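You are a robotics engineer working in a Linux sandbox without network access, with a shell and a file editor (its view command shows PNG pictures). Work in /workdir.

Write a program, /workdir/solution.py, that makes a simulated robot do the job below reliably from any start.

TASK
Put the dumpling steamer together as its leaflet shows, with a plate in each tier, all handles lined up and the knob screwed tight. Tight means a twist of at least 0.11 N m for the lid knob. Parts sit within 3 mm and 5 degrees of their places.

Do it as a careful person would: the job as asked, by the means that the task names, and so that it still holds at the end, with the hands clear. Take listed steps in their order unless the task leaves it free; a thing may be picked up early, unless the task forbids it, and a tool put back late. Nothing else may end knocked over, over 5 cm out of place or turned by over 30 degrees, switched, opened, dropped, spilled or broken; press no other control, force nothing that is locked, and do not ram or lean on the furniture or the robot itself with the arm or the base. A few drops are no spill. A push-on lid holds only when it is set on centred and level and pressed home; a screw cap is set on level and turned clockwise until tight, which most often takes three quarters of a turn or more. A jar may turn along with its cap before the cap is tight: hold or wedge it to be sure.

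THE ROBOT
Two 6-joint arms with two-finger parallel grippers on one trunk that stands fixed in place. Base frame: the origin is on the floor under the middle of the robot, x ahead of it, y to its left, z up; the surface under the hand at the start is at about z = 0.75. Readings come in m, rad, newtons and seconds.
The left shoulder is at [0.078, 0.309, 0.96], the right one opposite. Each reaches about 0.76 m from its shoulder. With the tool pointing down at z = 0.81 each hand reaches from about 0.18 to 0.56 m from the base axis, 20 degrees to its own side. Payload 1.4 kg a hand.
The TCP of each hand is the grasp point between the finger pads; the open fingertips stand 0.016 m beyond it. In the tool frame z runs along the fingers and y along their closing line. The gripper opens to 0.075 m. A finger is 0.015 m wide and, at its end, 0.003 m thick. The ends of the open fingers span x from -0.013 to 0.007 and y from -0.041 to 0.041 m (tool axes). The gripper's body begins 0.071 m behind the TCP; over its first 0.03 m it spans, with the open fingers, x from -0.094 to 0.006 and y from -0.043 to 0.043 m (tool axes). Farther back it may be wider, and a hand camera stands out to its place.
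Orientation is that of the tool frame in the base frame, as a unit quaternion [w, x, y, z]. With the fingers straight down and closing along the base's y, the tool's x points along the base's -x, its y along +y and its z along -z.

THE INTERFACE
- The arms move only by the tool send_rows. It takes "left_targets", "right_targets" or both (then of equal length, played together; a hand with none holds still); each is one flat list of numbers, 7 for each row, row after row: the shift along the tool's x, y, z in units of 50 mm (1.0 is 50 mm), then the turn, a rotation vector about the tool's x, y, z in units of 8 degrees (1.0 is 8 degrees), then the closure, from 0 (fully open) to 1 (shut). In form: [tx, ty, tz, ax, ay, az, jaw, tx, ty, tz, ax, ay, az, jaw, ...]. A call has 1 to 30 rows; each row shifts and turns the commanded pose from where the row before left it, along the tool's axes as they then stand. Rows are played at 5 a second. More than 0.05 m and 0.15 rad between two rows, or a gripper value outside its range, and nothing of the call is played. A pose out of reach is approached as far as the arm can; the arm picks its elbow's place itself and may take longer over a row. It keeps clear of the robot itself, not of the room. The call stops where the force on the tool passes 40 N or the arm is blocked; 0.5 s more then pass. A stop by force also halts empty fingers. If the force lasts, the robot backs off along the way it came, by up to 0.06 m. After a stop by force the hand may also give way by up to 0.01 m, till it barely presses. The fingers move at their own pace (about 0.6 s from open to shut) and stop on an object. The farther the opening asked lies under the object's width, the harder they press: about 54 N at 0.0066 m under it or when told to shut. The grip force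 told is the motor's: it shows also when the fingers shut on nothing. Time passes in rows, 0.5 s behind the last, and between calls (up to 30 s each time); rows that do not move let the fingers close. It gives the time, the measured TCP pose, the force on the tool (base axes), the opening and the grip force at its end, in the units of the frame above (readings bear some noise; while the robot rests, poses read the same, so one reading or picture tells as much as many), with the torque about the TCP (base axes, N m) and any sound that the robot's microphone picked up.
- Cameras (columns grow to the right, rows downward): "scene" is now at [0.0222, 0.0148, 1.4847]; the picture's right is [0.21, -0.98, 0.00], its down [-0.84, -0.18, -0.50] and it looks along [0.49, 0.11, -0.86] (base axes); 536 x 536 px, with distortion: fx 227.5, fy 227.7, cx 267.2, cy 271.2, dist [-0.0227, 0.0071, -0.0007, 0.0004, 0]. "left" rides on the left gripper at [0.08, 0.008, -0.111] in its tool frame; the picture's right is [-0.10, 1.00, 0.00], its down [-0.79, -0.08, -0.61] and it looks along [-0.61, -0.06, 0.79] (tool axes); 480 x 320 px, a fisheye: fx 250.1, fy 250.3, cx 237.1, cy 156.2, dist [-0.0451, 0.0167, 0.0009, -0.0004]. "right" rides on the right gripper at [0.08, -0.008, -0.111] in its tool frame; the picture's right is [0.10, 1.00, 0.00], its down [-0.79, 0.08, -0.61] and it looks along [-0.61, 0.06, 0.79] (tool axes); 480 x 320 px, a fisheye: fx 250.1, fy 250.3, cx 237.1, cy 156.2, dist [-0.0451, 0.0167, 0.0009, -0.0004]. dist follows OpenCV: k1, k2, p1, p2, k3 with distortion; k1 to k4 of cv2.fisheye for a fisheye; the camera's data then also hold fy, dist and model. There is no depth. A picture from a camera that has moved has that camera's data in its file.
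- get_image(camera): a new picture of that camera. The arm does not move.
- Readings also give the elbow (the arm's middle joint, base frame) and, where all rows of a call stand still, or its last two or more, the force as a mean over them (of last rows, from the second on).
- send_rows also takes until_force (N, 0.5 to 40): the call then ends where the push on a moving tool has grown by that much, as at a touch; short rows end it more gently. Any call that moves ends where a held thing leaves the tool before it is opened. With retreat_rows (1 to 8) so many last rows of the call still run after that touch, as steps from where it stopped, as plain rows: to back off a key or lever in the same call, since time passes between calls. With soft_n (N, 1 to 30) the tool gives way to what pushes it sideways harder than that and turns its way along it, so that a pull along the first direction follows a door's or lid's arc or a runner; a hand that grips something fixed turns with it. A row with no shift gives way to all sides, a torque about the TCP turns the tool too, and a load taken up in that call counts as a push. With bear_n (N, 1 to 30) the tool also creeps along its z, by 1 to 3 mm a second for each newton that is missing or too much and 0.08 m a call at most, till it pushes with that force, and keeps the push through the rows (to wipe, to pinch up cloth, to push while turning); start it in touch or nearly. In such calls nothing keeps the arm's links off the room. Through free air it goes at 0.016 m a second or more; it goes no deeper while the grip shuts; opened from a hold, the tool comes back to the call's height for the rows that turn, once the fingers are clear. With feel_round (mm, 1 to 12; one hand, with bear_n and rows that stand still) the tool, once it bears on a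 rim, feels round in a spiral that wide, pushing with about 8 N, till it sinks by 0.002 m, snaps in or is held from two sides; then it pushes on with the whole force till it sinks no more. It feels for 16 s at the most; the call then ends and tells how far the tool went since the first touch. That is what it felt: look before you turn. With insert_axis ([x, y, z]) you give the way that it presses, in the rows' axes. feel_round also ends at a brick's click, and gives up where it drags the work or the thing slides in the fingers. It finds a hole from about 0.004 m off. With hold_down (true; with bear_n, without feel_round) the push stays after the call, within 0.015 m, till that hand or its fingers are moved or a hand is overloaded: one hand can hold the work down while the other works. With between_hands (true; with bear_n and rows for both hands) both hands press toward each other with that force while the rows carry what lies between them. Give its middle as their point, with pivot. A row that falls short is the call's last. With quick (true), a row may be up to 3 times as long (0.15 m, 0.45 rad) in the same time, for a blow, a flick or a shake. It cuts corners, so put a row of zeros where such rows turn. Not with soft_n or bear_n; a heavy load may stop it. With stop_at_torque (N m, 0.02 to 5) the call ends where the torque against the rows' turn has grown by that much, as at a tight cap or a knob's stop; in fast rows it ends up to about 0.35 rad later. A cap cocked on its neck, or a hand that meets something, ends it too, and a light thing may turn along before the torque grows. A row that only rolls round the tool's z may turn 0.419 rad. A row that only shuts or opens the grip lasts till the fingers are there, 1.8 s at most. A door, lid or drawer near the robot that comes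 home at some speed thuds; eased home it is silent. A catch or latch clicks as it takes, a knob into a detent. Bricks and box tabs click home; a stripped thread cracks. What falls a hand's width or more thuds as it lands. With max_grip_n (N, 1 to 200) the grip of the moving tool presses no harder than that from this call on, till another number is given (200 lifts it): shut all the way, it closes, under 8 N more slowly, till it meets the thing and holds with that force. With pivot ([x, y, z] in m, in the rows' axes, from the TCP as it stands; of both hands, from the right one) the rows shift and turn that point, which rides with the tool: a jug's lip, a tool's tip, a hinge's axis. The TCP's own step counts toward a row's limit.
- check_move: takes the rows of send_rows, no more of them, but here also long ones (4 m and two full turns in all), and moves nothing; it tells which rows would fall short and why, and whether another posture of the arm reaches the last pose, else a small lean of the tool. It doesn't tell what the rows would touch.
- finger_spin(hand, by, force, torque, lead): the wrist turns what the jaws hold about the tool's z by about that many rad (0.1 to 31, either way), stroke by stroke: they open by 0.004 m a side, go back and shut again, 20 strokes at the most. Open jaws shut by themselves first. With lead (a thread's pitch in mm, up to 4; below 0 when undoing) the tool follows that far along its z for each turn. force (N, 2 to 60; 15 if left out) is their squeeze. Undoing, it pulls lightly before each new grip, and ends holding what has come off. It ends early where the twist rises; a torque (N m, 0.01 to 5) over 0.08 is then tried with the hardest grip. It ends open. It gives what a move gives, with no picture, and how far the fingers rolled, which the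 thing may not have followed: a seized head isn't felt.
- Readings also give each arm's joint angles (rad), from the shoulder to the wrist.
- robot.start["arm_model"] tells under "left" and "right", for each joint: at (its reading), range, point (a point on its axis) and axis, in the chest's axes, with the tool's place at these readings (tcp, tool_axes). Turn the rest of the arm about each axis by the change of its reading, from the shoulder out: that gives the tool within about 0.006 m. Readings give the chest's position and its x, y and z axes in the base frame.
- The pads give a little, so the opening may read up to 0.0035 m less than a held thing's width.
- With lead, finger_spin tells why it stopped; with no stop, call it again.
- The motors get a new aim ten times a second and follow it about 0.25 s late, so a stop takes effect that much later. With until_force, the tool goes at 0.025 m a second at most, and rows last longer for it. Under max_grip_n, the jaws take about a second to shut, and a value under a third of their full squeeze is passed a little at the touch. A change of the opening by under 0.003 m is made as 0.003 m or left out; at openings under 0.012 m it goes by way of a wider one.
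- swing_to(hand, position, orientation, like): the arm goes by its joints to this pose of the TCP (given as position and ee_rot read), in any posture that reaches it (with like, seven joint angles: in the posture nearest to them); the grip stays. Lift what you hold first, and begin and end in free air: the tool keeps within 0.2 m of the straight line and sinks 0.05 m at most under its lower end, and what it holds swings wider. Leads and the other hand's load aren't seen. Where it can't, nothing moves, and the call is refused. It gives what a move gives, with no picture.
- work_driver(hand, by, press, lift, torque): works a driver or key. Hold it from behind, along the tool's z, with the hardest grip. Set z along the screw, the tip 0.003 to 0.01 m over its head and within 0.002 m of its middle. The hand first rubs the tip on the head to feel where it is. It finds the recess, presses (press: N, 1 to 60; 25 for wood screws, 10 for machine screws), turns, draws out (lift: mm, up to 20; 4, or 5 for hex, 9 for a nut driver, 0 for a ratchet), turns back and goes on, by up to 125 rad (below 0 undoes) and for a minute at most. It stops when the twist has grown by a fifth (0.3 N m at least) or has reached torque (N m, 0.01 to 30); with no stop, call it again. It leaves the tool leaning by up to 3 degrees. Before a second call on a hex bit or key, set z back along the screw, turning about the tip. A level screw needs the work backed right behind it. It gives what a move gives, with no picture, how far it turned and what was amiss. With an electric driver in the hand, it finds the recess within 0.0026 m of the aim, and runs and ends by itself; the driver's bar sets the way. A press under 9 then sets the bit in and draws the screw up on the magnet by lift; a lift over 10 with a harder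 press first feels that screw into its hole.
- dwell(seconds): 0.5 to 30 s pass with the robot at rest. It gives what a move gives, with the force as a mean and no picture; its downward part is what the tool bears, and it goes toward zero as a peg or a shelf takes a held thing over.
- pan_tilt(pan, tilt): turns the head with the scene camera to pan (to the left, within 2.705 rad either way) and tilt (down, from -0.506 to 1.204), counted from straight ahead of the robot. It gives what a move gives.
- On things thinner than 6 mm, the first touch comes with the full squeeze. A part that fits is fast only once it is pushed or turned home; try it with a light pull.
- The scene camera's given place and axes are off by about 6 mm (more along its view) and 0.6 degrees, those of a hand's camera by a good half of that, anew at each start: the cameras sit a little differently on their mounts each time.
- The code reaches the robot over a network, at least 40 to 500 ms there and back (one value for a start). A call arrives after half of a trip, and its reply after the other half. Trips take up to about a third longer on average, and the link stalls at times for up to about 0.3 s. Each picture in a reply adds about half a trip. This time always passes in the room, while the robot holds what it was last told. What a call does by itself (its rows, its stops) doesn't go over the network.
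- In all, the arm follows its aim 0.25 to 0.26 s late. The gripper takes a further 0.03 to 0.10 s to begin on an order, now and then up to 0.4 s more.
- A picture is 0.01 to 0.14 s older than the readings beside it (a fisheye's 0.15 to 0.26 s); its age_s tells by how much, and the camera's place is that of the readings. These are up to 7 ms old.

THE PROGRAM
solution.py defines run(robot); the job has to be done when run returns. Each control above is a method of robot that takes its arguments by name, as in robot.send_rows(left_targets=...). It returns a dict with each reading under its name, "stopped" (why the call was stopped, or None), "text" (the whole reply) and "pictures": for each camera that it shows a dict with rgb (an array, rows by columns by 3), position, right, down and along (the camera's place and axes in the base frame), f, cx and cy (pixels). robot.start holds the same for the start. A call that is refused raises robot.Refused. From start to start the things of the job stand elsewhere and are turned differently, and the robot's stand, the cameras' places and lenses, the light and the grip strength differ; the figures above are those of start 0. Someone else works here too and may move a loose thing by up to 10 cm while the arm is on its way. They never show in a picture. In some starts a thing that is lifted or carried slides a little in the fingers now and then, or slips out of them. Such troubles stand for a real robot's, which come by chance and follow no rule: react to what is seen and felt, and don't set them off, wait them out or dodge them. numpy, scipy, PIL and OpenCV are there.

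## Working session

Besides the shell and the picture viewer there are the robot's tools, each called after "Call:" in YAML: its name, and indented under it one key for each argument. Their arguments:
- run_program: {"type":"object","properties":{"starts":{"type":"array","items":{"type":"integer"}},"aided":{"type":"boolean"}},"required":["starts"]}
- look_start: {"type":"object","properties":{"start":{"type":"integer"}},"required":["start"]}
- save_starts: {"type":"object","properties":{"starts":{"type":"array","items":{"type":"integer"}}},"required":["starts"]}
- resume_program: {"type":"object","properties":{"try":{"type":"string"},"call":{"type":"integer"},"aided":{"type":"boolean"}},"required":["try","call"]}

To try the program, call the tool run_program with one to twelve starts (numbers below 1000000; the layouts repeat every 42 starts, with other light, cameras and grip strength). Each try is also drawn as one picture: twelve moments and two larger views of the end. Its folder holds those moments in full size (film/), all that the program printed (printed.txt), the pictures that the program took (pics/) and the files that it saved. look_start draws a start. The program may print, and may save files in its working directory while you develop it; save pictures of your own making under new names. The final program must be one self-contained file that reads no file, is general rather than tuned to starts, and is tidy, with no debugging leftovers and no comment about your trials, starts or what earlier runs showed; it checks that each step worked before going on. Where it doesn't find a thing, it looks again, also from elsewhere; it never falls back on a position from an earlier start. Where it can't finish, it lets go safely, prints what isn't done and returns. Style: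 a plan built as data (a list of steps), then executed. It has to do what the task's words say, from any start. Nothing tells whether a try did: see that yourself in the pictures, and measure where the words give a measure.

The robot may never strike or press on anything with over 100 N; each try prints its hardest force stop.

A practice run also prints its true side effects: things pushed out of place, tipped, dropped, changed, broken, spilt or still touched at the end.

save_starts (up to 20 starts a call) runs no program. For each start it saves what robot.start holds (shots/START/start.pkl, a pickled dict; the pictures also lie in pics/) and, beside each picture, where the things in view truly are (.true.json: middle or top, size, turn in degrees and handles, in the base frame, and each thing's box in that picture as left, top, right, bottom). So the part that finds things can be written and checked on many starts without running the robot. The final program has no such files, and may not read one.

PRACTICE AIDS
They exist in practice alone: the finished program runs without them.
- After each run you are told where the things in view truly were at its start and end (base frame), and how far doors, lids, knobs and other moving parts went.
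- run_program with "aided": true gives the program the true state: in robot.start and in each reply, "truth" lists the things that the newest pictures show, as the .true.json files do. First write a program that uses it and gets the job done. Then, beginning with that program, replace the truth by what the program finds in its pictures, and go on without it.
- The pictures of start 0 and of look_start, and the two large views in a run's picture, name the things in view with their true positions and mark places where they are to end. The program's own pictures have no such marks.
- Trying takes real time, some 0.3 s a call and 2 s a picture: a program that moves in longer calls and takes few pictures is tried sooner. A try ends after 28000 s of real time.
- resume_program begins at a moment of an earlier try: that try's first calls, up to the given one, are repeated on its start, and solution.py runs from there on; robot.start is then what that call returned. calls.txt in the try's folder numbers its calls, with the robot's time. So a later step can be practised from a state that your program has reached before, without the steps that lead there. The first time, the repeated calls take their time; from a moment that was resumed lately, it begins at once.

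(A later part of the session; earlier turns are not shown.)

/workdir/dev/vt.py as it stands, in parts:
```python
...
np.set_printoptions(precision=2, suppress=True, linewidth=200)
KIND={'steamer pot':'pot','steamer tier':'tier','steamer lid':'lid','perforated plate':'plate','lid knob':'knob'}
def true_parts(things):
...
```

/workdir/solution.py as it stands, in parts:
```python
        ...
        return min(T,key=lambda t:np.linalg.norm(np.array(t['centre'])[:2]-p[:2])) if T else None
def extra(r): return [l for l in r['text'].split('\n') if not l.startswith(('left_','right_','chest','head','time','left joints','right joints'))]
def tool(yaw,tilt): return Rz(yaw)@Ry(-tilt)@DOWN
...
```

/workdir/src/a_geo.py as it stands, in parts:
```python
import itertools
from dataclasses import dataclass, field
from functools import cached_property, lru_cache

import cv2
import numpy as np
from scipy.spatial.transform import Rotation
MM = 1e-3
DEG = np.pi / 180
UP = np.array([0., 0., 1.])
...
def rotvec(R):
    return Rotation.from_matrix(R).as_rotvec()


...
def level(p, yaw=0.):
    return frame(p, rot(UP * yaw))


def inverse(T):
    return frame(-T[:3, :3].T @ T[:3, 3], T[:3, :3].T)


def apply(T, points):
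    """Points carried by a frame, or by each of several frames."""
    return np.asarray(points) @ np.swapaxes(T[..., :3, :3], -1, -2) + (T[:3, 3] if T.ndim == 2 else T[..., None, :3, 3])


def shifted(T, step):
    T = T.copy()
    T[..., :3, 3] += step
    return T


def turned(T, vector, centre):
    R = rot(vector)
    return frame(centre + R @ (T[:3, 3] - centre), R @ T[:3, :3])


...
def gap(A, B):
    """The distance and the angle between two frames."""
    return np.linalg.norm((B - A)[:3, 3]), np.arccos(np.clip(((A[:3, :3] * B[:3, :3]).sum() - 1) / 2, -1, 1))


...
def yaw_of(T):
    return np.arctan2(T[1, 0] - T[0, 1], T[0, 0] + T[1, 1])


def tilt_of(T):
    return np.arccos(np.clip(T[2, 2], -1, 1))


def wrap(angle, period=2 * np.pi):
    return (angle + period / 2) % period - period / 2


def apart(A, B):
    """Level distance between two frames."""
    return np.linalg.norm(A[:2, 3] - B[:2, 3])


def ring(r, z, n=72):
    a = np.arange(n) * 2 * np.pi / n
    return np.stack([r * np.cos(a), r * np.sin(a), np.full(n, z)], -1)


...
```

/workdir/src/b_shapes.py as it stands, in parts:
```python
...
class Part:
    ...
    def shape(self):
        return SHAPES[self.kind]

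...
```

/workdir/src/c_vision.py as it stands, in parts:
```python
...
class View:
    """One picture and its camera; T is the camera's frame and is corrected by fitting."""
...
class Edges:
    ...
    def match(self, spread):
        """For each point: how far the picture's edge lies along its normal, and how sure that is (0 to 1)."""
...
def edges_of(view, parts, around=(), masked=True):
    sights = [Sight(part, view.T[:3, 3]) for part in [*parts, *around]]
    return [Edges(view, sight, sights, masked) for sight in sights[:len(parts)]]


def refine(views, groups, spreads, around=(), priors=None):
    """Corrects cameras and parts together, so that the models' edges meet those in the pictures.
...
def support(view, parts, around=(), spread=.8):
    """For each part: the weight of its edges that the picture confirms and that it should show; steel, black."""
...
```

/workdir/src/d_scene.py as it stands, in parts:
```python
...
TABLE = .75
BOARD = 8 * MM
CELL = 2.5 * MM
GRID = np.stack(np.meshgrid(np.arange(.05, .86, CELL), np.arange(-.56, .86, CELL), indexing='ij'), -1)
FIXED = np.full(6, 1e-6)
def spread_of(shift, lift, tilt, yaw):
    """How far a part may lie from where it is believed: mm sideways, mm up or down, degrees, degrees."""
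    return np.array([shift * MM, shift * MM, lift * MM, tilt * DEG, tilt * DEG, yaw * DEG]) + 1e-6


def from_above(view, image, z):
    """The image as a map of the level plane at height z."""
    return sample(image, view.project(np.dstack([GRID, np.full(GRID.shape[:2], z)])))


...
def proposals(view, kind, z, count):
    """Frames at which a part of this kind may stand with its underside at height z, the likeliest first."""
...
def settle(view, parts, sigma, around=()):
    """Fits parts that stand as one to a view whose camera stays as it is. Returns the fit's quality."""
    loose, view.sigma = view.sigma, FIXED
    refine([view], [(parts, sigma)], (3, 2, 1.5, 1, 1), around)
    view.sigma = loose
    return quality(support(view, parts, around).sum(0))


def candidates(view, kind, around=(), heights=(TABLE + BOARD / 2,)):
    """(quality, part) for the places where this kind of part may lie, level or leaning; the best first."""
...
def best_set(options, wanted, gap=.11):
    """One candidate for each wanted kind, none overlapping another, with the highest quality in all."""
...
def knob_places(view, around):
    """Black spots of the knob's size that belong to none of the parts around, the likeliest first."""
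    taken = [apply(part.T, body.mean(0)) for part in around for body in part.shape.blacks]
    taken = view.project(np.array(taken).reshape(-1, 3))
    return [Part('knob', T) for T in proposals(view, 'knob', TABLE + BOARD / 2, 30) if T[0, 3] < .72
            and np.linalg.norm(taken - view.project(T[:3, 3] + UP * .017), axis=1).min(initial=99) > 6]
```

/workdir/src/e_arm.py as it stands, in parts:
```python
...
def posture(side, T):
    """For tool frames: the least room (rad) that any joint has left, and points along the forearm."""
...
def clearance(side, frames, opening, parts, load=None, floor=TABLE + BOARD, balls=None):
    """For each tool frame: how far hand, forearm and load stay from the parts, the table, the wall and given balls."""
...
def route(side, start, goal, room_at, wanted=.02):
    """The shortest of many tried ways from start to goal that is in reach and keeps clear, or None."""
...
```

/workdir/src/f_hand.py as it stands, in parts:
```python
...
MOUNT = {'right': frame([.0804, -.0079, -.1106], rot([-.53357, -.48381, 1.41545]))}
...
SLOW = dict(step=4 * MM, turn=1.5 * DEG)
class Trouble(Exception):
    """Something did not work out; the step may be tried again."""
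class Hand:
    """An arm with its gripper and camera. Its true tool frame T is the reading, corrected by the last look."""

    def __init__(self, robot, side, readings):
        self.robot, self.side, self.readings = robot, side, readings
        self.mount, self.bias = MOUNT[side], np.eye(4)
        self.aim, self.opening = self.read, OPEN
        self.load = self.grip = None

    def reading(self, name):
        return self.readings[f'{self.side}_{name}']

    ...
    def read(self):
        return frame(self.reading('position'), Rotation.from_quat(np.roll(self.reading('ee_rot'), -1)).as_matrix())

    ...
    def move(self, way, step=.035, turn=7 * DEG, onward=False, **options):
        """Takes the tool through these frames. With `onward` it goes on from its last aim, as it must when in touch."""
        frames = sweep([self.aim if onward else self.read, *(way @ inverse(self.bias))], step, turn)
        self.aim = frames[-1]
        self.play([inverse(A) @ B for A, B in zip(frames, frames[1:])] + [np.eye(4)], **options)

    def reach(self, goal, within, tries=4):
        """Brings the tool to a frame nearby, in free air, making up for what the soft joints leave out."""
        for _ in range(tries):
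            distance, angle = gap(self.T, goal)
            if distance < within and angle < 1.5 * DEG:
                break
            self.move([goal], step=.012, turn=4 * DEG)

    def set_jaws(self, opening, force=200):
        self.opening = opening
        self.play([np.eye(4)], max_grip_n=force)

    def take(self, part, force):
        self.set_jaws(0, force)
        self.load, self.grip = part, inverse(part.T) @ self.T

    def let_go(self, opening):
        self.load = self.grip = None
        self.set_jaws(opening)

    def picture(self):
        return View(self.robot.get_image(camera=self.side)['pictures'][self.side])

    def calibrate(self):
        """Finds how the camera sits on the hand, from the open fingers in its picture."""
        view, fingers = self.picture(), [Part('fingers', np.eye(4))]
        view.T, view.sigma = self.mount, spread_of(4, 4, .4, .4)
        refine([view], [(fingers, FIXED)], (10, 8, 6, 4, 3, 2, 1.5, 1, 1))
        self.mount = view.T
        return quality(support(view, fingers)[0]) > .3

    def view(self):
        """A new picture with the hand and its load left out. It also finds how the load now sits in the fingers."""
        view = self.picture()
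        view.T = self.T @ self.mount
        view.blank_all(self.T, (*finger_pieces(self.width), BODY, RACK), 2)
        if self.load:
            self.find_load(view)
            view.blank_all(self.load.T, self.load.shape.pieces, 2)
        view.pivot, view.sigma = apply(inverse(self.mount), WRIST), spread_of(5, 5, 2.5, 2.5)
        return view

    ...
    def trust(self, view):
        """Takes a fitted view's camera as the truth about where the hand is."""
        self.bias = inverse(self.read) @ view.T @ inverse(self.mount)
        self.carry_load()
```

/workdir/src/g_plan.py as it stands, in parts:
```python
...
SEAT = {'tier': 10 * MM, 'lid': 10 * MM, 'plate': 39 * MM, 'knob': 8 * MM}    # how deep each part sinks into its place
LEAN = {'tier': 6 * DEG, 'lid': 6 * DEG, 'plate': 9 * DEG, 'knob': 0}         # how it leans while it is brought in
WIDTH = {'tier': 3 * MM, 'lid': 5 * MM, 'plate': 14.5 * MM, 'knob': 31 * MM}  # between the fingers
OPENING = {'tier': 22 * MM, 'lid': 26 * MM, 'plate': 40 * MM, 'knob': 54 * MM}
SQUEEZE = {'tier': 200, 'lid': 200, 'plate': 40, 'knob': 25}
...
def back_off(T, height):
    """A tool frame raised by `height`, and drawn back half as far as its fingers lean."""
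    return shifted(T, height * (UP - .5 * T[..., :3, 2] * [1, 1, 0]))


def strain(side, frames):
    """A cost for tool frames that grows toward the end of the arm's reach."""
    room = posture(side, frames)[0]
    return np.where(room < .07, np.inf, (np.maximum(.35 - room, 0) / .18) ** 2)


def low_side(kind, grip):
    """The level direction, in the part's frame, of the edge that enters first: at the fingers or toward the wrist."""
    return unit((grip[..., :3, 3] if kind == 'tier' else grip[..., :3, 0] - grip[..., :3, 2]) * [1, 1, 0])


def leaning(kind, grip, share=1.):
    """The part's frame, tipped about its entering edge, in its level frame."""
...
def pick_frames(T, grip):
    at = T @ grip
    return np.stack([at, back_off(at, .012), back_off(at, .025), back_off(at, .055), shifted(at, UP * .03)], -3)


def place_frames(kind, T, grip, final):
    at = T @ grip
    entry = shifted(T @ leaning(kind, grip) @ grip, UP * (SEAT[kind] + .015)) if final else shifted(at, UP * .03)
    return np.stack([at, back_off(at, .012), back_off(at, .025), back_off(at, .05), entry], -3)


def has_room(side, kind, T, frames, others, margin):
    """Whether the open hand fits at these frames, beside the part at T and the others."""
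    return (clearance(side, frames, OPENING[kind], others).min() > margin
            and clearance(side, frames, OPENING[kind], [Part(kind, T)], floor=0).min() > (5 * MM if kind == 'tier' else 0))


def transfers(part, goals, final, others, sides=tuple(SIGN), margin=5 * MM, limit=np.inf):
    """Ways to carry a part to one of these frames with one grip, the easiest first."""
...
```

```bash
cd /workdir; cat > src/h_job.py <<'E'


# ---------------------------------------------------------------- the job

KIT = ['pot'] + ['tier', 'plate'] * 3 + ['lid', 'knob']
RISE = {('pot', 'tier'): 60 * MM, ('tier', 'tier'): 42 * MM, ('tier', 'plate'): 13 * MM,
        ('tier', 'lid'): 42 * MM, ('lid', 'knob'): 36 * MM}
PARK = {'left': tool((.17, .55, 1.02), 60 * DEG, 10 * DEG), 'right': tool((.24, -.33, 1.), 0, 0)}
HEAD = dict(pan=.33, tilt=.95)
LEANS = ring(6 * DEG, 0, 6)


def turns_of(kind, T, count=24):
    """The frames that are as good as T for this kind of part."""
    count = 2 if SHAPES[kind].handle_z else count
    return [T @ level((0, 0, 0), k * 2 * np.pi / count) for k in range(count)]


class Job:
    def __init__(self, robot):
        self.robot, readings = robot, dict(robot.start)
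        self.hands = {side: Hand(robot, side, readings) for side in SIGN}
        self.loose, self.stack = [], []
        self.head_bias = np.eye(4)
        self.scene = None
        self.on_table = []
        self.no_knob = []
        self.failures = 0

    def others(self, *parts):
        return [part for part in self.stack + self.loose if part not in parts]

    def place_for(self, kind, stack=None):
        """The frame that the next part takes on the stack."""
        below = [part for part in stack or self.stack if part.kind != 'plate'][-1]
        return level(below.p + UP * RISE[below.kind, kind], yaw_of(self.stack[0].T))

    # ------------------------------------------------------------ moving and looking

    def travel(self, hand, goal):
        load = apply(inverse(hand.grip), hand.load.shape.surface) if hand.load else None

        def room_at(frames):
            return clearance(hand.side, frames, hand.width, self.others(hand.load), load)

        for _ in range(3):
            way = route(hand.side, hand.T, goal, room_at, .03) or route(hand.side, hand.T, goal, room_at, .015)
            if not way:
                raise Trouble(f'the {hand.side} hand has no free way')
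            hand.move(way, step=.025 if hand.load else .04)
            distance, angle = gap(hand.T, goal)
            if distance < .02 and angle < 8 * DEG:
                return
        raise Trouble(f'the {hand.side} hand does not get there')

    def park(self, hand):
        if gap(hand.T, PARK[hand.side])[0] > .03:
            self.travel(hand, PARK[hand.side])

    def look(self, hand, parts, sigma=FIXED, reach=5 * DEG, leans=()):
        """Finds parts with a hand's camera and corrects what is believed of them and of the hand."""
        view, before = hand.view(), [part.T for part in parts]
        around = [part for part in self.others(hand.load, *parts) if apart(part.T, view.T) < .35]
        if locate(view, parts, sigma, around, reach, leans) < FOUND[parts[-1].kind]:
            for part, T in zip(parts, before):
                part.T = T
            raise Trouble(f'the {hand.side} camera does not find the {parts[-1].kind}')
        hand.trust(view)
        return view

    def still_there(self, parts, sigma):
        """Whether the head sees these parts about where they are believed; it follows them if they have shifted."""
        seen = [Part(part.kind, part.T) for part in parts]
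        if settle(self.scene, seen, sigma, self.others(*parts)) < .33:
            return False
        distance, angle = gap(seen[0].T, parts[0].T)
        if distance > 6 * MM or angle > 6 * DEG:
            for part, found in zip(parts, seen):
                part.T = found.T
        return True

    def find_stack(self):
        """Looks for the whole stack anew, by its top."""
        top = [part for part in self.stack if part.shape.handle_z][-1]
        fits = []
        for T in proposals(self.scene, top.kind, top.p[2], 9):
            T = min(turns_of(top.kind, T), key=lambda T: gap(T, top.T)[1])
            parts = [Part(part.kind, T @ inverse(top.T) @ part.T) for part in self.stack]
            if apart(T, top.T) < .16:
                fits.append((settle(self.scene, parts, spread_of(8, 0, 0, 8)), parts))
        score, parts = max(fits, key=lambda fit: fit[0], default=(0, []))
        if score > .33:
            self.stack = parts

    def survey(self):
        """With the arms out of the way, finds from the head all parts that are not yet on the stack."""
        for hand in self.hands.values():
            self.park(hand)
        self.scene = View(self.robot.get_image(camera='scene')['pictures']['scene'])
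        self.scene.T = self.scene.T @ self.head_bias
        if self.stack and not self.still_there(self.stack, spread_of(5, 0, 0, 4)):
            self.find_stack()
        kept = [part for part in self.loose if part.kind != 'knob' and self.still_there([part], spread_of(5, 2, 2, 5))]
        known = self.stack + kept
        missing = list((Counter(KIT[:-1]) - Counter(part.kind for part in known)).elements())
        options = {kind: [fit for fit in candidates(self.scene, kind, known) if all(apart(fit[1].T, part.T) > .11 for part in known)]
                   for kind in set(missing)}
        found = kept + best_set(options, missing)
        self.on_table += [apply(part.T, ring(.06, 0, 8))[:, :2] for part in found if part not in kept]
        knobs = [part for part in self.loose if part.kind == 'knob']
        self.loose = found + self.find_knob(self.stack + found, knobs)

    def find_knob(self, around, known):
        if len(self.stack) == len(KIT):
            return []
        places = [knob for knob in knob_places(self.scene, around) if all(apart(knob.T, T) > .02 for T in self.no_knob)]
        if known and any(apart(knob.T, known[0].T) < .02 for knob in places):
            return known
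        return places[:1]

    # ------------------------------------------------------------ picking up and setting down

    def pick(self, transfer):
        hand, part, grip = self.hands[transfer.side], transfer.part, transfer.grip
        kind = part.kind
        sigma = spread_of(3, 3, 1 if kind == 'knob' else 3, 5)
        hand.set_jaws(OPENING[kind])
        self.travel(hand, back_off(part.T @ grip, .055))
        expected = inverse(hand.T) @ part.T
        self.look(hand, [part], sigma, 10 * DEG, () if kind == 'knob' else LEANS)
        if (gap(expected, inverse(hand.T) @ part.T)[0] > .02 * (1 + self.failures)
                or not has_room(hand.side, kind, part.T, pick_frames(part.T, grip), self.others(part), 2 * MM)):
            raise Trouble(f'the {kind} does not lie as expected')
        hand.reach(back_off(part.T @ grip, .025), 3 * MM)
        self.look(hand, [part], sigma)
        hand.reach(back_off(part.T @ grip, .025), 2 * MM)
        hand.move([back_off(part.T @ grip, .012), part.T @ grip], **SLOW, until_force=20)
        for _ in range(3):
            self.look(hand, [part], sigma)
            if gap(hand.T, part.T @ grip)[0] < 2 * MM:
                break
            hand.reach(part.T @ grip, 1.2 * MM)
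        hand.take(part, SQUEEZE[kind])
        hand.move([shifted(hand.T, UP * .035)], step=.01)
        hand.view()
        return hand

    def release(self, hand):
        hand.let_go(OPENING[hand.load.kind])
        hand.move([back_off(hand.T, .012), back_off(hand.T, .04)], step=.008)

    def set_down(self, hand, goal):
        """Sets the load on the table or on a board; which of them it is shows at the touch."""
        part = hand.load
        self.travel(hand, shifted(goal @ hand.grip, UP * .03))
        hand.view()
        hand.reach(shifted(goal @ hand.grip, UP * .016), 2 * MM)
        hand.move([shifted(goal @ hand.grip, UP * -.012)], step=2.5 * MM, until_force=20)
        hand.move([shifted(hand.aim, (hand.read - hand.aim)[2, 3] * .7 * UP) @ hand.bias], **SLOW, onward=True)
        part.T = shifted(goal, (part.p - goal[:3, 3]) * [1, 1, 0])
        self.release(hand)

    def free_places(self, part):
        """Even spots on the table where a part has room, the nearest to the stack first."""
        others, radius = self.others(part), part.shape.radius
        slope = np.hypot(*np.gradient(cv2.GaussianBlur(np.log(from_above(self.scene, self.scene.grey, TABLE) + 20), (0, 0), 1.5)))
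        size = 2 * int((radius + .015) / CELL) + 1
        rough = cv2.dilate(slope, cv2.getStructuringElement(cv2.MORPH_ELLIPSE, (size, size)))
        border = cv2.convexHull(np.float32(np.vstack(self.on_table)))
        spots = []
        for p, edge in zip(GRID[::6, ::6].reshape(-1, 2), rough[::6, ::6].ravel()):
            if (edge < .025 and cv2.pointPolygonTest(border, tuple(p), True) > radius - .01
                    and all(other.shape.distance(apply(inverse(other.T), [*p, TABLE + .05])) > radius + .02 for other in others)):
                spots.append(level([*p, TABLE + BOARD / 2]))
        chosen = []
        for T in sorted(spots, key=lambda T: apart(T, self.stack[0].T)):
            if all(apart(T, other) > .035 for other in chosen):
                chosen.append(T)
        return chosen

    def plan_transfer(self, kind, sides=tuple(SIGN)):
        """The easiest way to bring a part of this kind to the stack, or else to where another grip can take it on."""
        goals = turns_of(kind, self.place_for(kind))
        parts = [part for part in self.loose if part.kind == kind]
        ways = [(way.cost, way) for part in parts for way in islice(transfers(part, goals, True, self.others(part), sides), 1)]
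        if not ways or min(cost for cost, _ in ways) > 3.5:
            for part in parts:
                for spot in self.free_places(part)[:16]:
                    for way in islice(transfers(part, [turned(spot, UP * a, spot[:3, 3]) for a in np.arange(12) * 30 * DEG],
                                                False, self.others(part)), 1):
                        for then in islice(transfers(Part(kind, way.goal), goals, True, self.others(part), sides), 1):
                            ways.append((way.cost + then.cost + 2, way))
        if not ways:
            raise Trouble(f'no {kind} is found within reach')
        return min(ways, key=lambda way: way[0])[1]

    def fetch(self, kind, sides=tuple(SIGN)):
        """Picks up a part with a grip that suits its place. Returns the hand and that place."""
        for _ in range(4):
            self.survey()
            transfer = self.plan_transfer(kind, sides)
            hand = self.pick(transfer)
            if transfer.final:
                return hand, transfer.goal
            self.set_down(hand, transfer.goal)
        raise Trouble(f'the {kind} cannot be brought to the stack')

    # ------------------------------------------------------------ stacking

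    def fit_in(self, hand, goal):
        """Dips the load's low edge into the rim, draws it against the wall, and lets the rest of it follow."""
        kind = hand.load.kind
        seat, dip, back = SEAT[kind], DIP[kind], 6 * MM

        def at(lean, back, up):
            low = goal[:3, :3] @ low_side(kind, hand.grip)
            return shifted(goal @ leaning(kind, hand.grip, lean), up * UP - back * low) @ hand.grip

        self.travel(hand, at(1, back, seat + .035))
        self.look(hand, self.stack, reach=9 * DEG)
        for _ in range(4):
            hand.reach(at(1, back, seat + .008), 1.2 * MM)
            self.look(hand, self.stack)
            distance, angle = gap(hand.T, at(1, back, seat + .008))
            if distance < 2 * MM and angle < 2 * DEG:
                break
        inside = max(seat - dip - 5 * MM, 0)
        hand.move([at(1, back, seat - dip), at(1, -3 * MM, seat - dip), at(0, -3 * MM, inside), at(0, 0, -4 * MM)],
                  step=2.5 * MM, turn=1 * DEG, until_force=30)
        hand.move([at(0, 0, 0)], **SLOW, onward=True)

    def misfit(self, part, stack):
        """How a part sits on a stack: sideways shift, height, tilt and turn from its place."""
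        T = inverse(self.place_for(part.kind, stack)) @ part.T
        return np.linalg.norm(T[:2, 3]), T[2, 3], tilt_of(T), wrap(yaw_of(T), np.pi) if part.shape.handle_z else 0.

    def is_seated(self, part, stack):
        shift, height, tilt, _ = self.misfit(part, stack)
        return shift < 4 * MM and abs(height) < 3.5 * MM and tilt < 3 * DEG

    def add(self, kind):
        hand, goal = self.fetch(kind)
        part = hand.load
        for _ in range(3):
            self.fit_in(hand, goal)
            self.look(hand, self.stack)
            if self.is_seated(part, self.stack):
                break
            hand.move([shifted(hand.T, UP * (SEAT[kind] + .02))], step=.008)
        else:
            raise Trouble(f'the {kind} does not go into its place')
        for _ in range(3):
            turn = self.misfit(part, self.stack)[3]
            if abs(turn) < 1.2 * DEG:
                break
            hand.move([turned(hand.aim @ hand.bias, -UP * turn, part.p)], **SLOW, onward=True)
            self.look(hand, self.stack)
        self.release(hand)
        view = self.look(hand, self.stack + [part])
        refine([view], [(self.stack, FIXED), ([part], spread_of(3, 3, 3, 4))], (3, 2, 1.5, 1, 1))
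        if not self.is_seated(part, self.stack):
            raise Trouble(f'the {kind} does not sit in its place')
        part.T = level([*part.p[:2], self.place_for(kind)[2, 3]], yaw_of(part.T))
        self.loose.remove(part)
        self.stack.append(part)

    # ------------------------------------------------------------ the steps before and after

    def prepare(self):
        """Sets up the cameras: those on the hands by the fingers, that in the head by what the hands see from near."""
        self.robot.pan_tilt(**HEAD)
        for hand in self.hands.values():
            hand.set_jaws(OPEN)
            self.park(hand)
            hand.calibrate()
        self.loose = []
        self.survey()
        parts = [part for part in self.loose if part.kind != 'knob']
        pots = [part for part in parts if part.kind == 'pot']
        if not pots:
            raise Trouble('the pot is not found')
        seen = {}
        for side, part in (('right', min(parts, key=lambda part: part.p[1])), ('left', max(parts, key=lambda part: part.p[1])),
                           ('left', pots[0])):
            hand, near = self.hands[side], Part(part.kind, level([*part.p[:2], TABLE], yaw_of(part.T)) if part in pots else part.T)
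            self.travel(hand, lookout(side, apply(part.T, UP * (part.shape.height + .07))))
            view = hand.view()
            flat = part.kind == 'pot'
            if locate(view, [near], spread_of(20, 0 if flat else 3, 0 if flat else 3, 8), (), 11 * DEG, () if flat else LEANS) > SURE[part.kind]:
                hand.trust(view)
                seen[part] = near.T
        if pots[0] not in seen:
            raise Trouble('the pot is not found from near')
        given = self.scene.T @ inverse(self.head_bias)
        self.scene.sigma = spread_of(8, 8, 1.5, 1.5)
        groups = [([part], spread_of(3, 0 if part in pots else 3, 0 if part in pots else 3, 3) if part in seen else spread_of(40, 3, 2.5, 8))
                  for part in parts]
        refine([self.scene], groups, (2, 2, 1.5, 1.5, 1, 1, 1), (), [given] + [seen.get(part, level([*part.p[:2], TABLE + BOARD / 2], yaw_of(part.T))) for part in parts])
        self.head_bias = inverse(given) @ self.scene.T
        self.stack, self.loose = pots, [part for part in parts if part not in pots]

    def recover(self):
        """Frees the hands after something went wrong; a part that is still held is set down."""
        for hand in self.hands.values():
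            if hand.load and hand.width < WIDTH[hand.load.kind] - 4 * MM:
                hand.load = None
            if hand.load:
                part = hand.load
                hand.move([shifted(hand.T, UP * .03)], step=.008)
                goals = np.array([turned(spot, UP * a, spot[:3, 3]) for spot in self.free_places(part) for a in np.arange(12) * 30 * DEG])
                frames = place_frames(part.kind, goals, hand.grip, False)
                for k in np.argsort(strain(hand.side, frames).max(-1)):
                    if has_room(hand.side, part.kind, goals[k], frames[k], self.others(part), 3 * MM):
                        self.set_down(hand, goals[k])
                        break
            elif gap(hand.T, PARK[hand.side])[0] > .03:
                hand.let_go(max(hand.opening, hand.width + .015) if not hand.opening else hand.opening)
                hand.move([back_off(hand.T, .04)], step=.01)


def lookout(side, p):
    """An easy tool frame at a point, for a look at what lies below."""
    frames = np.array([tool(p, yaw, tilt) for yaw in np.arange(-90, 91, 10) * DEG for tilt in np.arange(10, 46, 5) * DEG])
    return frames[np.argmin(strain(side, frames) - posture(side, frames)[0] + frames[:, 2, 2])]


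PLAN = [('set up the cameras and find the pot', Job.prepare),
        ('first tier on the pot', Job.add, 'tier'),
        ('plate in the first tier', Job.add, 'plate'),
        ('second tier', Job.add, 'tier'),
        ('plate in the second tier', Job.add, 'plate'),
        ('third tier', Job.add, 'tier'),
        ('plate in the third tier', Job.add, 'plate'),
        ('lid', Job.add, 'lid'),
        ('clear', Job.survey)]


def run(robot):
    job = Job(robot)
    for done, (name, step, *arguments) in enumerate(PLAN):
        for job.failures in range(4):
            try:
                step(job, *arguments)
                break
            except Trouble as trouble:
                print(f'{name}: {trouble}')
                job.recover()
        else:
            print('Not done:', '; '.join(step[0] for step in PLAN[done:]))
            return
E
python - <<'E'
s=open('/workdir/src/a_geo.py').read()
s=s.replace("import itertools\n","import itertools\nfrom collections import Counter\n").replace("lru_cache\n\n","lru_cache\nfrom itertools import islice\n\n",1)
open('/workdir/src/a_geo.py','w').write(s)
s=open('/workdir/src/g_plan.py').read()
s=s.replace("WIDTH = {","DIP = {'tier': 5 * MM, 'lid': 5 * MM, 'plate': 8 * MM}                        # how deep its low edge goes in first\nWIDTH = {")
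open('/workdir/src/g_plan.py','w').write(s)
s=open('/workdir/src/f_hand.py').read()
s=s.replace("SLOW =","FOUND = {'pot': .25, 'tier': .25, 'plate': .25, 'lid': .25, 'knob': .25}\nSURE = {'pot': .4, 'tier': .45, 'plate': .45, 'lid': .45, 'knob': .45}\nSLOW =")
open('/workdir/src/f_hand.py','w').write(s)
s=open('/workdir/src/d_scene.py').read()
s=s.replace("if T[0, 3] < .72\n","if T[0, 3] < .72 and -.46 < T[1, 3] < .72\n")
open('/workdir/src/d_scene.py','w').write(s)
E
cat > dev/z_debug.py <<'E'


# ======== development hooks
import sys, pickle, os, time, traceback
np.set_printoptions(precision=1, suppress=True, linewidth=200, floatmode='fixed')
_KIND={'steamer pot':'pot','steamer tier':'tier','steamer lid':'lid','perforated plate':'plate','lid knob':'knob'}
class _D: truth=[]; t=0; n=0; calls=0; pic=0; job=None; f=None; last={}
def note(*a):
    if _D.f is None: _D.f=open('trace.txt','w')
    print(f'{_D.t:6.1f} c{_D.calls}',*a,file=_D.f,flush=True)
def _who(n=2,m=3):
    f=sys._getframe(n); out=[]
    while f and len(out)<m:
        if not f.f_code.co_name.startswith(('_','<')): out.append(f.f_code.co_name)
        f=f.f_back
    return '<'.join(out)
def _true(part):
    c=apply(part.T,UP*part.shape.height/2)
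    ts=[t for t in _D.truth if _KIND.get(t['name'])==part.kind]
    return min(ts,key=lambda t:np.linalg.norm(t['centre']-c)) if ts else None
def _err(part):
    t=_true(part)
    if not t: return ''
    c=apply(part.T,UP*part.shape.height/2)
    return f"{part.kind} err {(c-t['centre'])/MM} yaw {wrap(yaw_of(part.T)-t['yaw']*DEG,np.pi)/DEG if part.shape.handle_z else 0:.1f} tilt {tilt_of(part.T)/DEG:.1f}/{t['tilt']}"
def _rel(a,b):
    ta,tb=_true(a),_true(b)
    if not ta or not tb: return ''
    return f"TRUE {a.kind}-{b.kind} {(np.array(ta['centre'])-tb['centre'])/MM-UP*(a.shape.height-b.shape.height)/2/MM} yaw {wrap((ta['yaw']-tb['yaw'])*DEG,np.pi)/DEG:.0f} tilt {ta['tilt']} EST {(apply(a.T,UP*a.shape.height/2)-UP*a.shape.height/2-b.p)/MM} yaw {wrap(yaw_of(a.T)-yaw_of(b.T),np.pi)/DEG:.1f} tilt {tilt_of(a.T)/DEG:.1f}"
def _draw(view,parts,around=(),sc=2,im=None):
    if im is None:
        im=cv2.resize((255*(view.rgb[...,::-1]/255.)**.8).astype(np.uint8),None,fx=sc,fy=sc,interpolation=cv2.INTER_CUBIC)
    m=cv2.resize(view.open,None,fx=sc,fy=sc,interpolation=cv2.INTER_NEAREST); im[cv2.Canny(m*255,50,100)>0]=(255,128,0)
    for e in edges_of(view,parts,around):
        if not len(e.pixels): continue
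        o,b=e.match(.8)
        for q,a,bb in zip(e.pixels,e.along,b):
            q=(q+.5)*sc-.5; cv2.line(im,tuple(((q-a*sc*.6)*16).astype(int)),tuple(((q+a*sc*.6)*16).astype(int)),(0,255,0) if bb>.4 else (0,0,255),1,cv2.LINE_AA,4)
    return im
def _save(view,im,tag):
    os.makedirs('fits',exist_ok=True)
    im=np.ascontiguousarray(im[::-1,::-1]) if view.fisheye else im.copy()
    cv2.putText(im,f'{_D.pic} {tag}',(5,22),0,.7,(0,255,255),2); cv2.imwrite(f'fits/{_D.pic:03d}.jpg',im,[1,85])
_locate=locate
def locate(view,parts,sigma,around=(),reach=9*DEG,leans=()):
    t0=time.process_time(); rel=inverse(view.T)@parts[-1].T
    case=dict(T=view.T,pivot=view.pivot,vsigma=view.sigma,open=np.packbits(view.open),parts=[(p.kind,p.T) for p in parts],sigma=sigma,around=[(p.kind,p.T) for p in around],reach=reach,leans=leans,pic=_D.pic,who=_who(),truth=_D.truth)
    q=_locate(view,parts,sigma,around,reach,leans)
    d,a=gap(rel,inverse(view.T)@parts[-1].T)
    s=support(view,parts,around).sum(0)
    case.update(q=q,T2=view.T,parts2=[p.T for p in parts]); pickle.dump(case,open('cases.pkl','ab'))
    note(f'  pic{_D.pic} {_who()} q {q:.2f} ({s[0,1]:.0f}+{s[1,1]:.0f}) moved {d/MM:.1f} {a/DEG:.1f} {_err(parts[-1]) if "find_load" not in _who() else parts[-1].kind} [{time.process_time()-t0:.1f}s]')
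    view._im=_draw(view,parts,around,im=getattr(view,'_im',None)); _save(view,view._im,f'{_who()} {q:.2f}')
    return q
def _wrap(cls,name,after):
    f=getattr(cls,name)
    def _g(self,*a,**k):
        r=f(self,*a,**k); after(self,r,*a,**k); return r
    setattr(cls,name,_g)
def _after_trust(h,r,view):
    b=h.bias; s=f'    bias {b[:3,3]/MM} {rotvec(b[:3,:3])/DEG}'
    if h.load and _D.job.stack: s+=' '+_rel(h.load,_D.job.stack[0] if h.load.kind!='knob' else _D.job.stack[-1])
    note(s)
_wrap(Hand,'trust',_after_trust)
def _after_load(h,r,view):
    g=inverse(h.grip); note(f'    in hand {g[:3,3]/MM} z {g[:3,2]*57.3} w {h.width/MM:.1f}')
_wrap(Hand,'find_load',_after_load)
def _after_move(h,r,way,**k):
    e=(h.read-h.aim)[:3,3]/MM; s=''
    if h.load and _D.job.stack and apart(h.load.T,_D.job.stack[0].T)<.03: s=_rel(h.load,_D.job.stack[0] if h.load.kind!='knob' else _D.job.stack[-1])
    note(f'{h.side} {_who(3,2)} n{len(way)} to {(h.T[:3,3]/MM).round().astype(int)} off {e} {gap(h.read,h.aim)[1]/DEG:.1f} F {np.array(h.reading("contact_force"))} {s}')
_wrap(Hand,'move',_after_move)
_wrap(Hand,'set_jaws',lambda h,r,o,*a,**k:note(f'{h.side} jaws {o/MM:.0f} -> {h.width/MM:.1f} {h.reading("grip_force")}'))
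_wrap(Hand,'calibrate',lambda h,r:note(f'{h.side} mount {r} {(h.mount-MOUNT[h.side])[:3,3]/MM}'))
def _after_survey(j,r,*a):
    note('SURVEY stack',len(j.stack),_err(j.stack[0]) if j.stack else '')
    if not j.stack or len(j.stack)==1 or j.failures:
        for p in j.loose: note('   ',(p.p/MM).round().astype(int),_err(p) or p.kind)
    _save(j.scene,_draw(j.scene,j.stack+j.loose),'survey')
_wrap(Job,'survey',_after_survey)
def _after_plan(j,w,*a):
    T=w.part.T@w.grip; G=w.goal@w.grip
    note(f'PLAN {w.part.kind} {w.side} final {w.final} cost {w.cost:.1f} from {(w.part.p/MM).round()} to {(w.goal[:3,3]/MM).round()} tilt {np.arccos(-T[2,2])/DEG:.0f} yaw {np.arctan2(-T[0,1],T[1,1])/DEG:.0f} -> {np.arctan2(-G[0,1],G[1,1])/DEG:.0f}')
_wrap(Job,'plan_transfer',_after_plan)
_wrap(Job,'misfit',lambda j,r,p,s:note(f'    misfit {_who(3,2)} {r[0]/MM:.1f} {r[1]/MM:.1f} {r[2]/DEG:.1f} {r[3]/DEG:.1f} {_rel(p,j.stack[0])}'))
_wrap(Job,'__init__',lambda j,r,*a:setattr(_D,'job',j))
_init=Trouble.__init__
def _trouble(self,*a): note('TROUBLE',*a,_who()); _init(self,*a)
Trouble.__init__=_trouble
class _Robot:
    def __init__(s,r): s.r=r; s.start=r.start; s.Refused=r.Refused; _D.truth=r.start.get('truth',[])
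    def __getattr__(s,name):
        def _call(**k):
            rep=getattr(s.r,name)(**k); _D.calls+=1; _D.t=rep.get('time_s',_D.t); _D.truth=rep.get('truth',_D.truth)
            extra=[l for l in rep['text'].split('\n') if not l.startswith(('left_','right_','chest','head','time','left joints','right joints','taken'))]
            if extra: note('  TEXT',[e[:200] for e in extra])
            for c,p in rep.get('pictures',{}).items():
                _D.pic+=1; pickle.dump((_D.pic,c,p),open('pics.pkl','ab'))
            return rep
        return _call
_run=run
def run(robot):
    try: _run(_Robot(robot))
    except Exception: note(traceback.format_exc()); print(traceback.format_exc()[-600:])
    print('time',_D.t,'calls',_D.calls,'pics',_D.pic,'cpu',round(time.process_time()))
E
cat > build.sh <<'E'
#!/bin/bash
# usage: build.sh [dev [extra files]]
cd /workdir; cat src/[a-z]_*.py > solution.py
if [ "$1" = dev ]; then shift; cat dev/z_debug.py "$@" >> solution.py; fi
python -c "import ast;ast.parse(open('/workdir/solution.py').read())" && python -m pyflakes solution.py 2>/dev/null | head; wc -l solution.py
E
chmod +x build.sh; ./build.sh dev; python -c "import solution"
```

```text
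1425 solution.py
```

Call:
run_program:
  starts: [0,1,6,13]
  aided: true

```text
start 0: the program ran to its end; ended at 109 s after 71 calls; force stops 0; side effects: st tier is still touched; picture: runs/013_start0/film.png
truly, at the start (base frame, m): steamer pot middle [0.407, 0.154, 0.785], turned -91.0 degrees; steamer tier middle [0.346, 0.393, 0.784], turned -59.0 degrees; perforated plate middle [0.316, -0.077, 0.77], turned 172.0 degrees; steamer tier middle [0.516, 0.403, 0.784], turned -59.0 degrees; perforated plate middle [0.575, -0.093, 0.768], turned 76.0 degrees; steamer tier middle [0.334, 0.582, 0.784], turned -59.0 degrees; perforated plate middle [0.296, -0.248, 0.77], turned -2.0 degrees; steamer lid middle [0.504, 0.593, 0.78], turned -59.0 degrees; lid knob middle [0.486, -0.266, 0.77], turned 155.0 degrees; plate board middle [0.389, -0.143, 0.754], turned -94.0 degrees; tier board middle [0.425, 0.493, 0.754], turned -87.0 degrees
truly, at the end (base frame, m): steamer pot middle [0.406, 0.154, 0.785], turned -91.0 degrees; steamer tier middle [0.406, 0.155, 0.894], turned -91.0 degrees; perforated plate middle [0.316, -0.077, 0.77], turned 172.0 degrees; steamer tier middle [0.516, 0.403, 0.784], turned -59.0 degrees; perforated plate middle [0.575, -0.093, 0.768], turned 76.0 degrees; steamer tier middle [0.334, 0.582, 0.784], turned -59.0 degrees; perforated plate middle [0.296, -0.248, 0.77], turned -2.0 degrees; steamer lid middle [0.504, 0.593, 0.78], turned -59.0 degrees; lid knob middle [0.486, -0.266, 0.77], turned 155.0 degrees; plate board middle [0.389, -0.143, 0.754], turned -94.0 degrees; tier board middle [0.425, 0.493, 0.754], turned -87.0 degrees
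first tier on the pot: the tier does not lie as expected
first tier on the pot: the tier does not go into its place
 the above exception, another exception occurred:

Traceback (most recent call last):
  File "solution.py", line 1423, in run
    try: _run(_Robot(robot))
         ~~~~^^^^^^^^^^^^^^^
  File "solution.py", line 1317, in run
    job.recover()
    ~~~~~~~~~~~^^
  File "solution.py", line 1281, in recover
    frames = place_frames(part.kind, goals, hand.grip, False)
  File "solution.py", line 942, in place_frames
    at = T @ grip
         ~~^~~~~~
ValueError: matmul: Input operand 1 has a mismatch in its core dimension 0, with gufunc signature (n?,k),(k,m?)->(n?,m?) (size 4 is different from 0)

time 108.5 calls 71 pics 23 cpu 13

start 1: the program ran to its end; ended at 219 s after 119 calls; force stops 0; side effects: none; picture: runs/013_start1/film.png
truly, at the start (base frame, m): steamer pot middle [0.475, 0.068, 0.785], turned -90.0 degrees; steamer tier middle [0.365, 0.29, 0.784], turned -62.0 degrees; perforated plate middle [0.326, -0.149, 0.77], turned -15.0 degrees; steamer tier middle [0.535, 0.29, 0.784], turned -62.0 degrees; perforated plate middle [0.595, -0.145, 0.77], turned -106.0 degrees; steamer tier middle [0.365, 0.48, 0.784], turned -62.0 degrees; perforated plate middle [0.374, -0.366, 0.77], turned 133.0 degrees; steamer lid middle [0.535, 0.48, 0.78], turned -62.0 degrees; lid knob middle [0.57, -0.354, 0.77], turned -60.0 degrees; tier board middle [0.45, 0.385, 0.754], turned -90.0 degrees; plate board middle [0.429, -0.244, 0.754], turned -91.0 degrees
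truly, at the end (base frame, m): steamer pot middle [0.475, 0.068, 0.785], turned -90.0 degrees; steamer tier middle [0.476, 0.067, 0.878], turned -89.0 degrees; perforated plate middle [0.326, -0.149, 0.77], turned -15.0 degrees; steamer tier middle [0.535, 0.29, 0.784], turned -62.0 degrees; perforated plate middle [0.595, -0.145, 0.77], turned -106.0 degrees; steamer tier middle [0.476, 0.069, 0.836], turned -90.0 degrees; perforated plate middle [0.476, 0.07, 0.836], turned 161.0 degrees; steamer lid middle [0.535, 0.48, 0.78], turned -62.0 degrees; lid knob middle [0.57, -0.354, 0.77], turned -60.0 degrees; plate board middle [0.429, -0.244, 0.754], turned -91.0 degrees; tier board middle [0.45, 0.385, 0.754], turned -90.0 degrees
plate in the second tier: no plate is found within reach
plate in the second tier: no plate is found within reach
plate in the second tier: no plate is found within reach
plate in the second tier: no plate is found within reach
Not done: plate in the second tier; third tier; plate in the third tier; lid; clear
time 212.3 calls 119 pics 44 cpu 27

start 6: the program ran to its end; ended at 156 s after 102 calls; force stops 0; side effects: st plate is still touched; picture: runs/013_start6/film.png
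truly, at the start (base frame, m): steamer pot middle [0.519, 0.098, 0.785], turned -90.0 degrees; steamer tier middle [0.438, 0.367, 0.784], turned -64.0 degrees; perforated plate middle [0.414, -0.108, 0.77], turned -91.0 degrees; steamer tier middle [0.608, 0.361, 0.784], turned -64.0 degrees; perforated plate middle [0.676, -0.112, 0.769], turned 161.0 degrees; steamer tier middle [0.445, 0.557, 0.784], turned -64.0 degrees; perforated plate middle [0.433, -0.309, 0.77], turned -164.0 degrees; steamer lid middle [0.615, 0.551, 0.78], turned -64.0 degrees; lid knob middle [0.547, -0.351, 0.77], turned 176.0 degrees; plate board middle [0.494, -0.191, 0.754], turned -91.0 degrees; tier board middle [0.527, 0.459, 0.754], turned -92.0 degrees
truly, at the end (base frame, m): steamer pot middle [0.524, 0.103, 0.785], turned -90.0 degrees; steamer tier middle [0.523, 0.102, 0.836], turned -90.0 degrees; perforated plate middle [0.414, -0.108, 0.77], turned -91.0 degrees; steamer tier middle [0.608, 0.361, 0.784], turned -64.0 degrees; perforated plate middle [0.676, -0.112, 0.769], turned 161.0 degrees; steamer tier middle [0.445, 0.557, 0.784], turned -64.0 degrees; perforated plate middle [0.518, 0.098, 0.863], turned -166.0 degrees; steamer lid middle [0.615, 0.551, 0.78], turned -64.0 degrees; lid knob middle [0.547, -0.351, 0.77], turned 176.0 degrees; plate board middle [0.494, -0.191, 0.754], turned -91.0 degrees; steamer leaflet middle [0.903, 0.11, 0.883], turned -82.0 degrees; tier board middle [0.527, 0.459, 0.754], turned -92.0 degrees
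plate in the first tier: the right hand has no free way
 the above exception, another exception occurred:

Traceback (most recent call last):
  File "solution.py", line 1423, in run
    try: _run(_Robot(robot))
         ~~~~^^^^^^^^^^^^^^^
  File "solution.py", line 1317, in run
    job.recover()
    ~~~~~~~~~~~^^
  File "solution.py", line 1281, in recover
    frames = place_frames(part.kind, goals, hand.grip, False)
  File "solution.py", line 942, in place_frames
    at = T @ grip
         ~~^~~~~~
ValueError: matmul: Input operand 1 has a mismatch in its core dimension 0, with gufunc signature (n?,k),(k,m?)->(n?,m?) (size 4 is different from 0)

time 155.4 calls 102 pics 33 cpu 18

start 13: the program ran to its end; ended at 105 s after 68 calls; force stops 0; side effects: st tier is still touched; picture: runs/013_start13/film.png
truly, at the start (base frame, m): steamer pot middle [0.366, 0.102, 0.785], turned -92.0 degrees; steamer tier middle [0.265, 0.34, 0.784], turned -62.0 degrees; perforated plate middle [0.274, -0.137, 0.77], turned -85.0 degrees; steamer tier middle [0.435, 0.34, 0.784], turned -62.0 degrees; perforated plate middle [0.451, -0.115, 0.77], turned -85.0 degrees; steamer tier middle [0.265, 0.53, 0.784], turned -62.0 degrees; perforated plate middle [0.453, -0.317, 0.77], turned 53.0 degrees; steamer lid middle [0.435, 0.53, 0.78], turned -62.0 degrees; lid knob middle [0.534, 0.08, 0.762], turned 44.0 degrees; tier board middle [0.35, 0.435, 0.754], turned -90.0 degrees; plate board middle [0.376, -0.203, 0.754], turned -85.0 degrees
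truly, at the end (base frame, m): steamer pot middle [0.365, 0.101, 0.785], turned -91.0 degrees; steamer tier middle [0.265, 0.34, 0.784], turned -62.0 degrees; perforated plate middle [0.274, -0.137, 0.77], turned -85.0 degrees; steamer tier middle [0.367, 0.101, 0.897], turned -89.0 degrees; perforated plate middle [0.451, -0.115, 0.77], turned -85.0 degrees; steamer tier middle [0.265, 0.53, 0.784], turned -62.0 degrees; perforated plate middle [0.453, -0.317, 0.77], turned 53.0 degrees; steamer lid middle [0.435, 0.53, 0.78], turned -62.0 degrees; lid knob middle [0.534, 0.08, 0.762], turned 44.0 degrees; plate board middle [0.376, -0.203, 0.754], turned -85.0 degrees; tier board middle [0.35, 0.435, 0.754], turned -90.0 degrees
first tier on the pot: the tier does not go into its place
 the above exception, another exception occurred:

Traceback (most recent call last):
  File "solution.py", line 1423, in run
    try: _run(_Robot(robot))
         ~~~~^^^^^^^^^^^^^^^
  File "solution.py", line 1317, in run
    job.recover()
    ~~~~~~~~~~~^^
  File "solution.py", line 1281, in recover
    frames = place_frames(part.kind, goals, hand.grip, False)
  File "solution.py", line 942, in place_frames
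    at = T @ grip
         ~~^~~~~~
ValueError: matmul: Input operand 1 has a mismatch in its core dimension 0, with gufunc signature (n?,k),(k,m?)->(n?,m?) (size 4 is different from 0)

time 104.8 calls 68 pics 22 cpu 13
```

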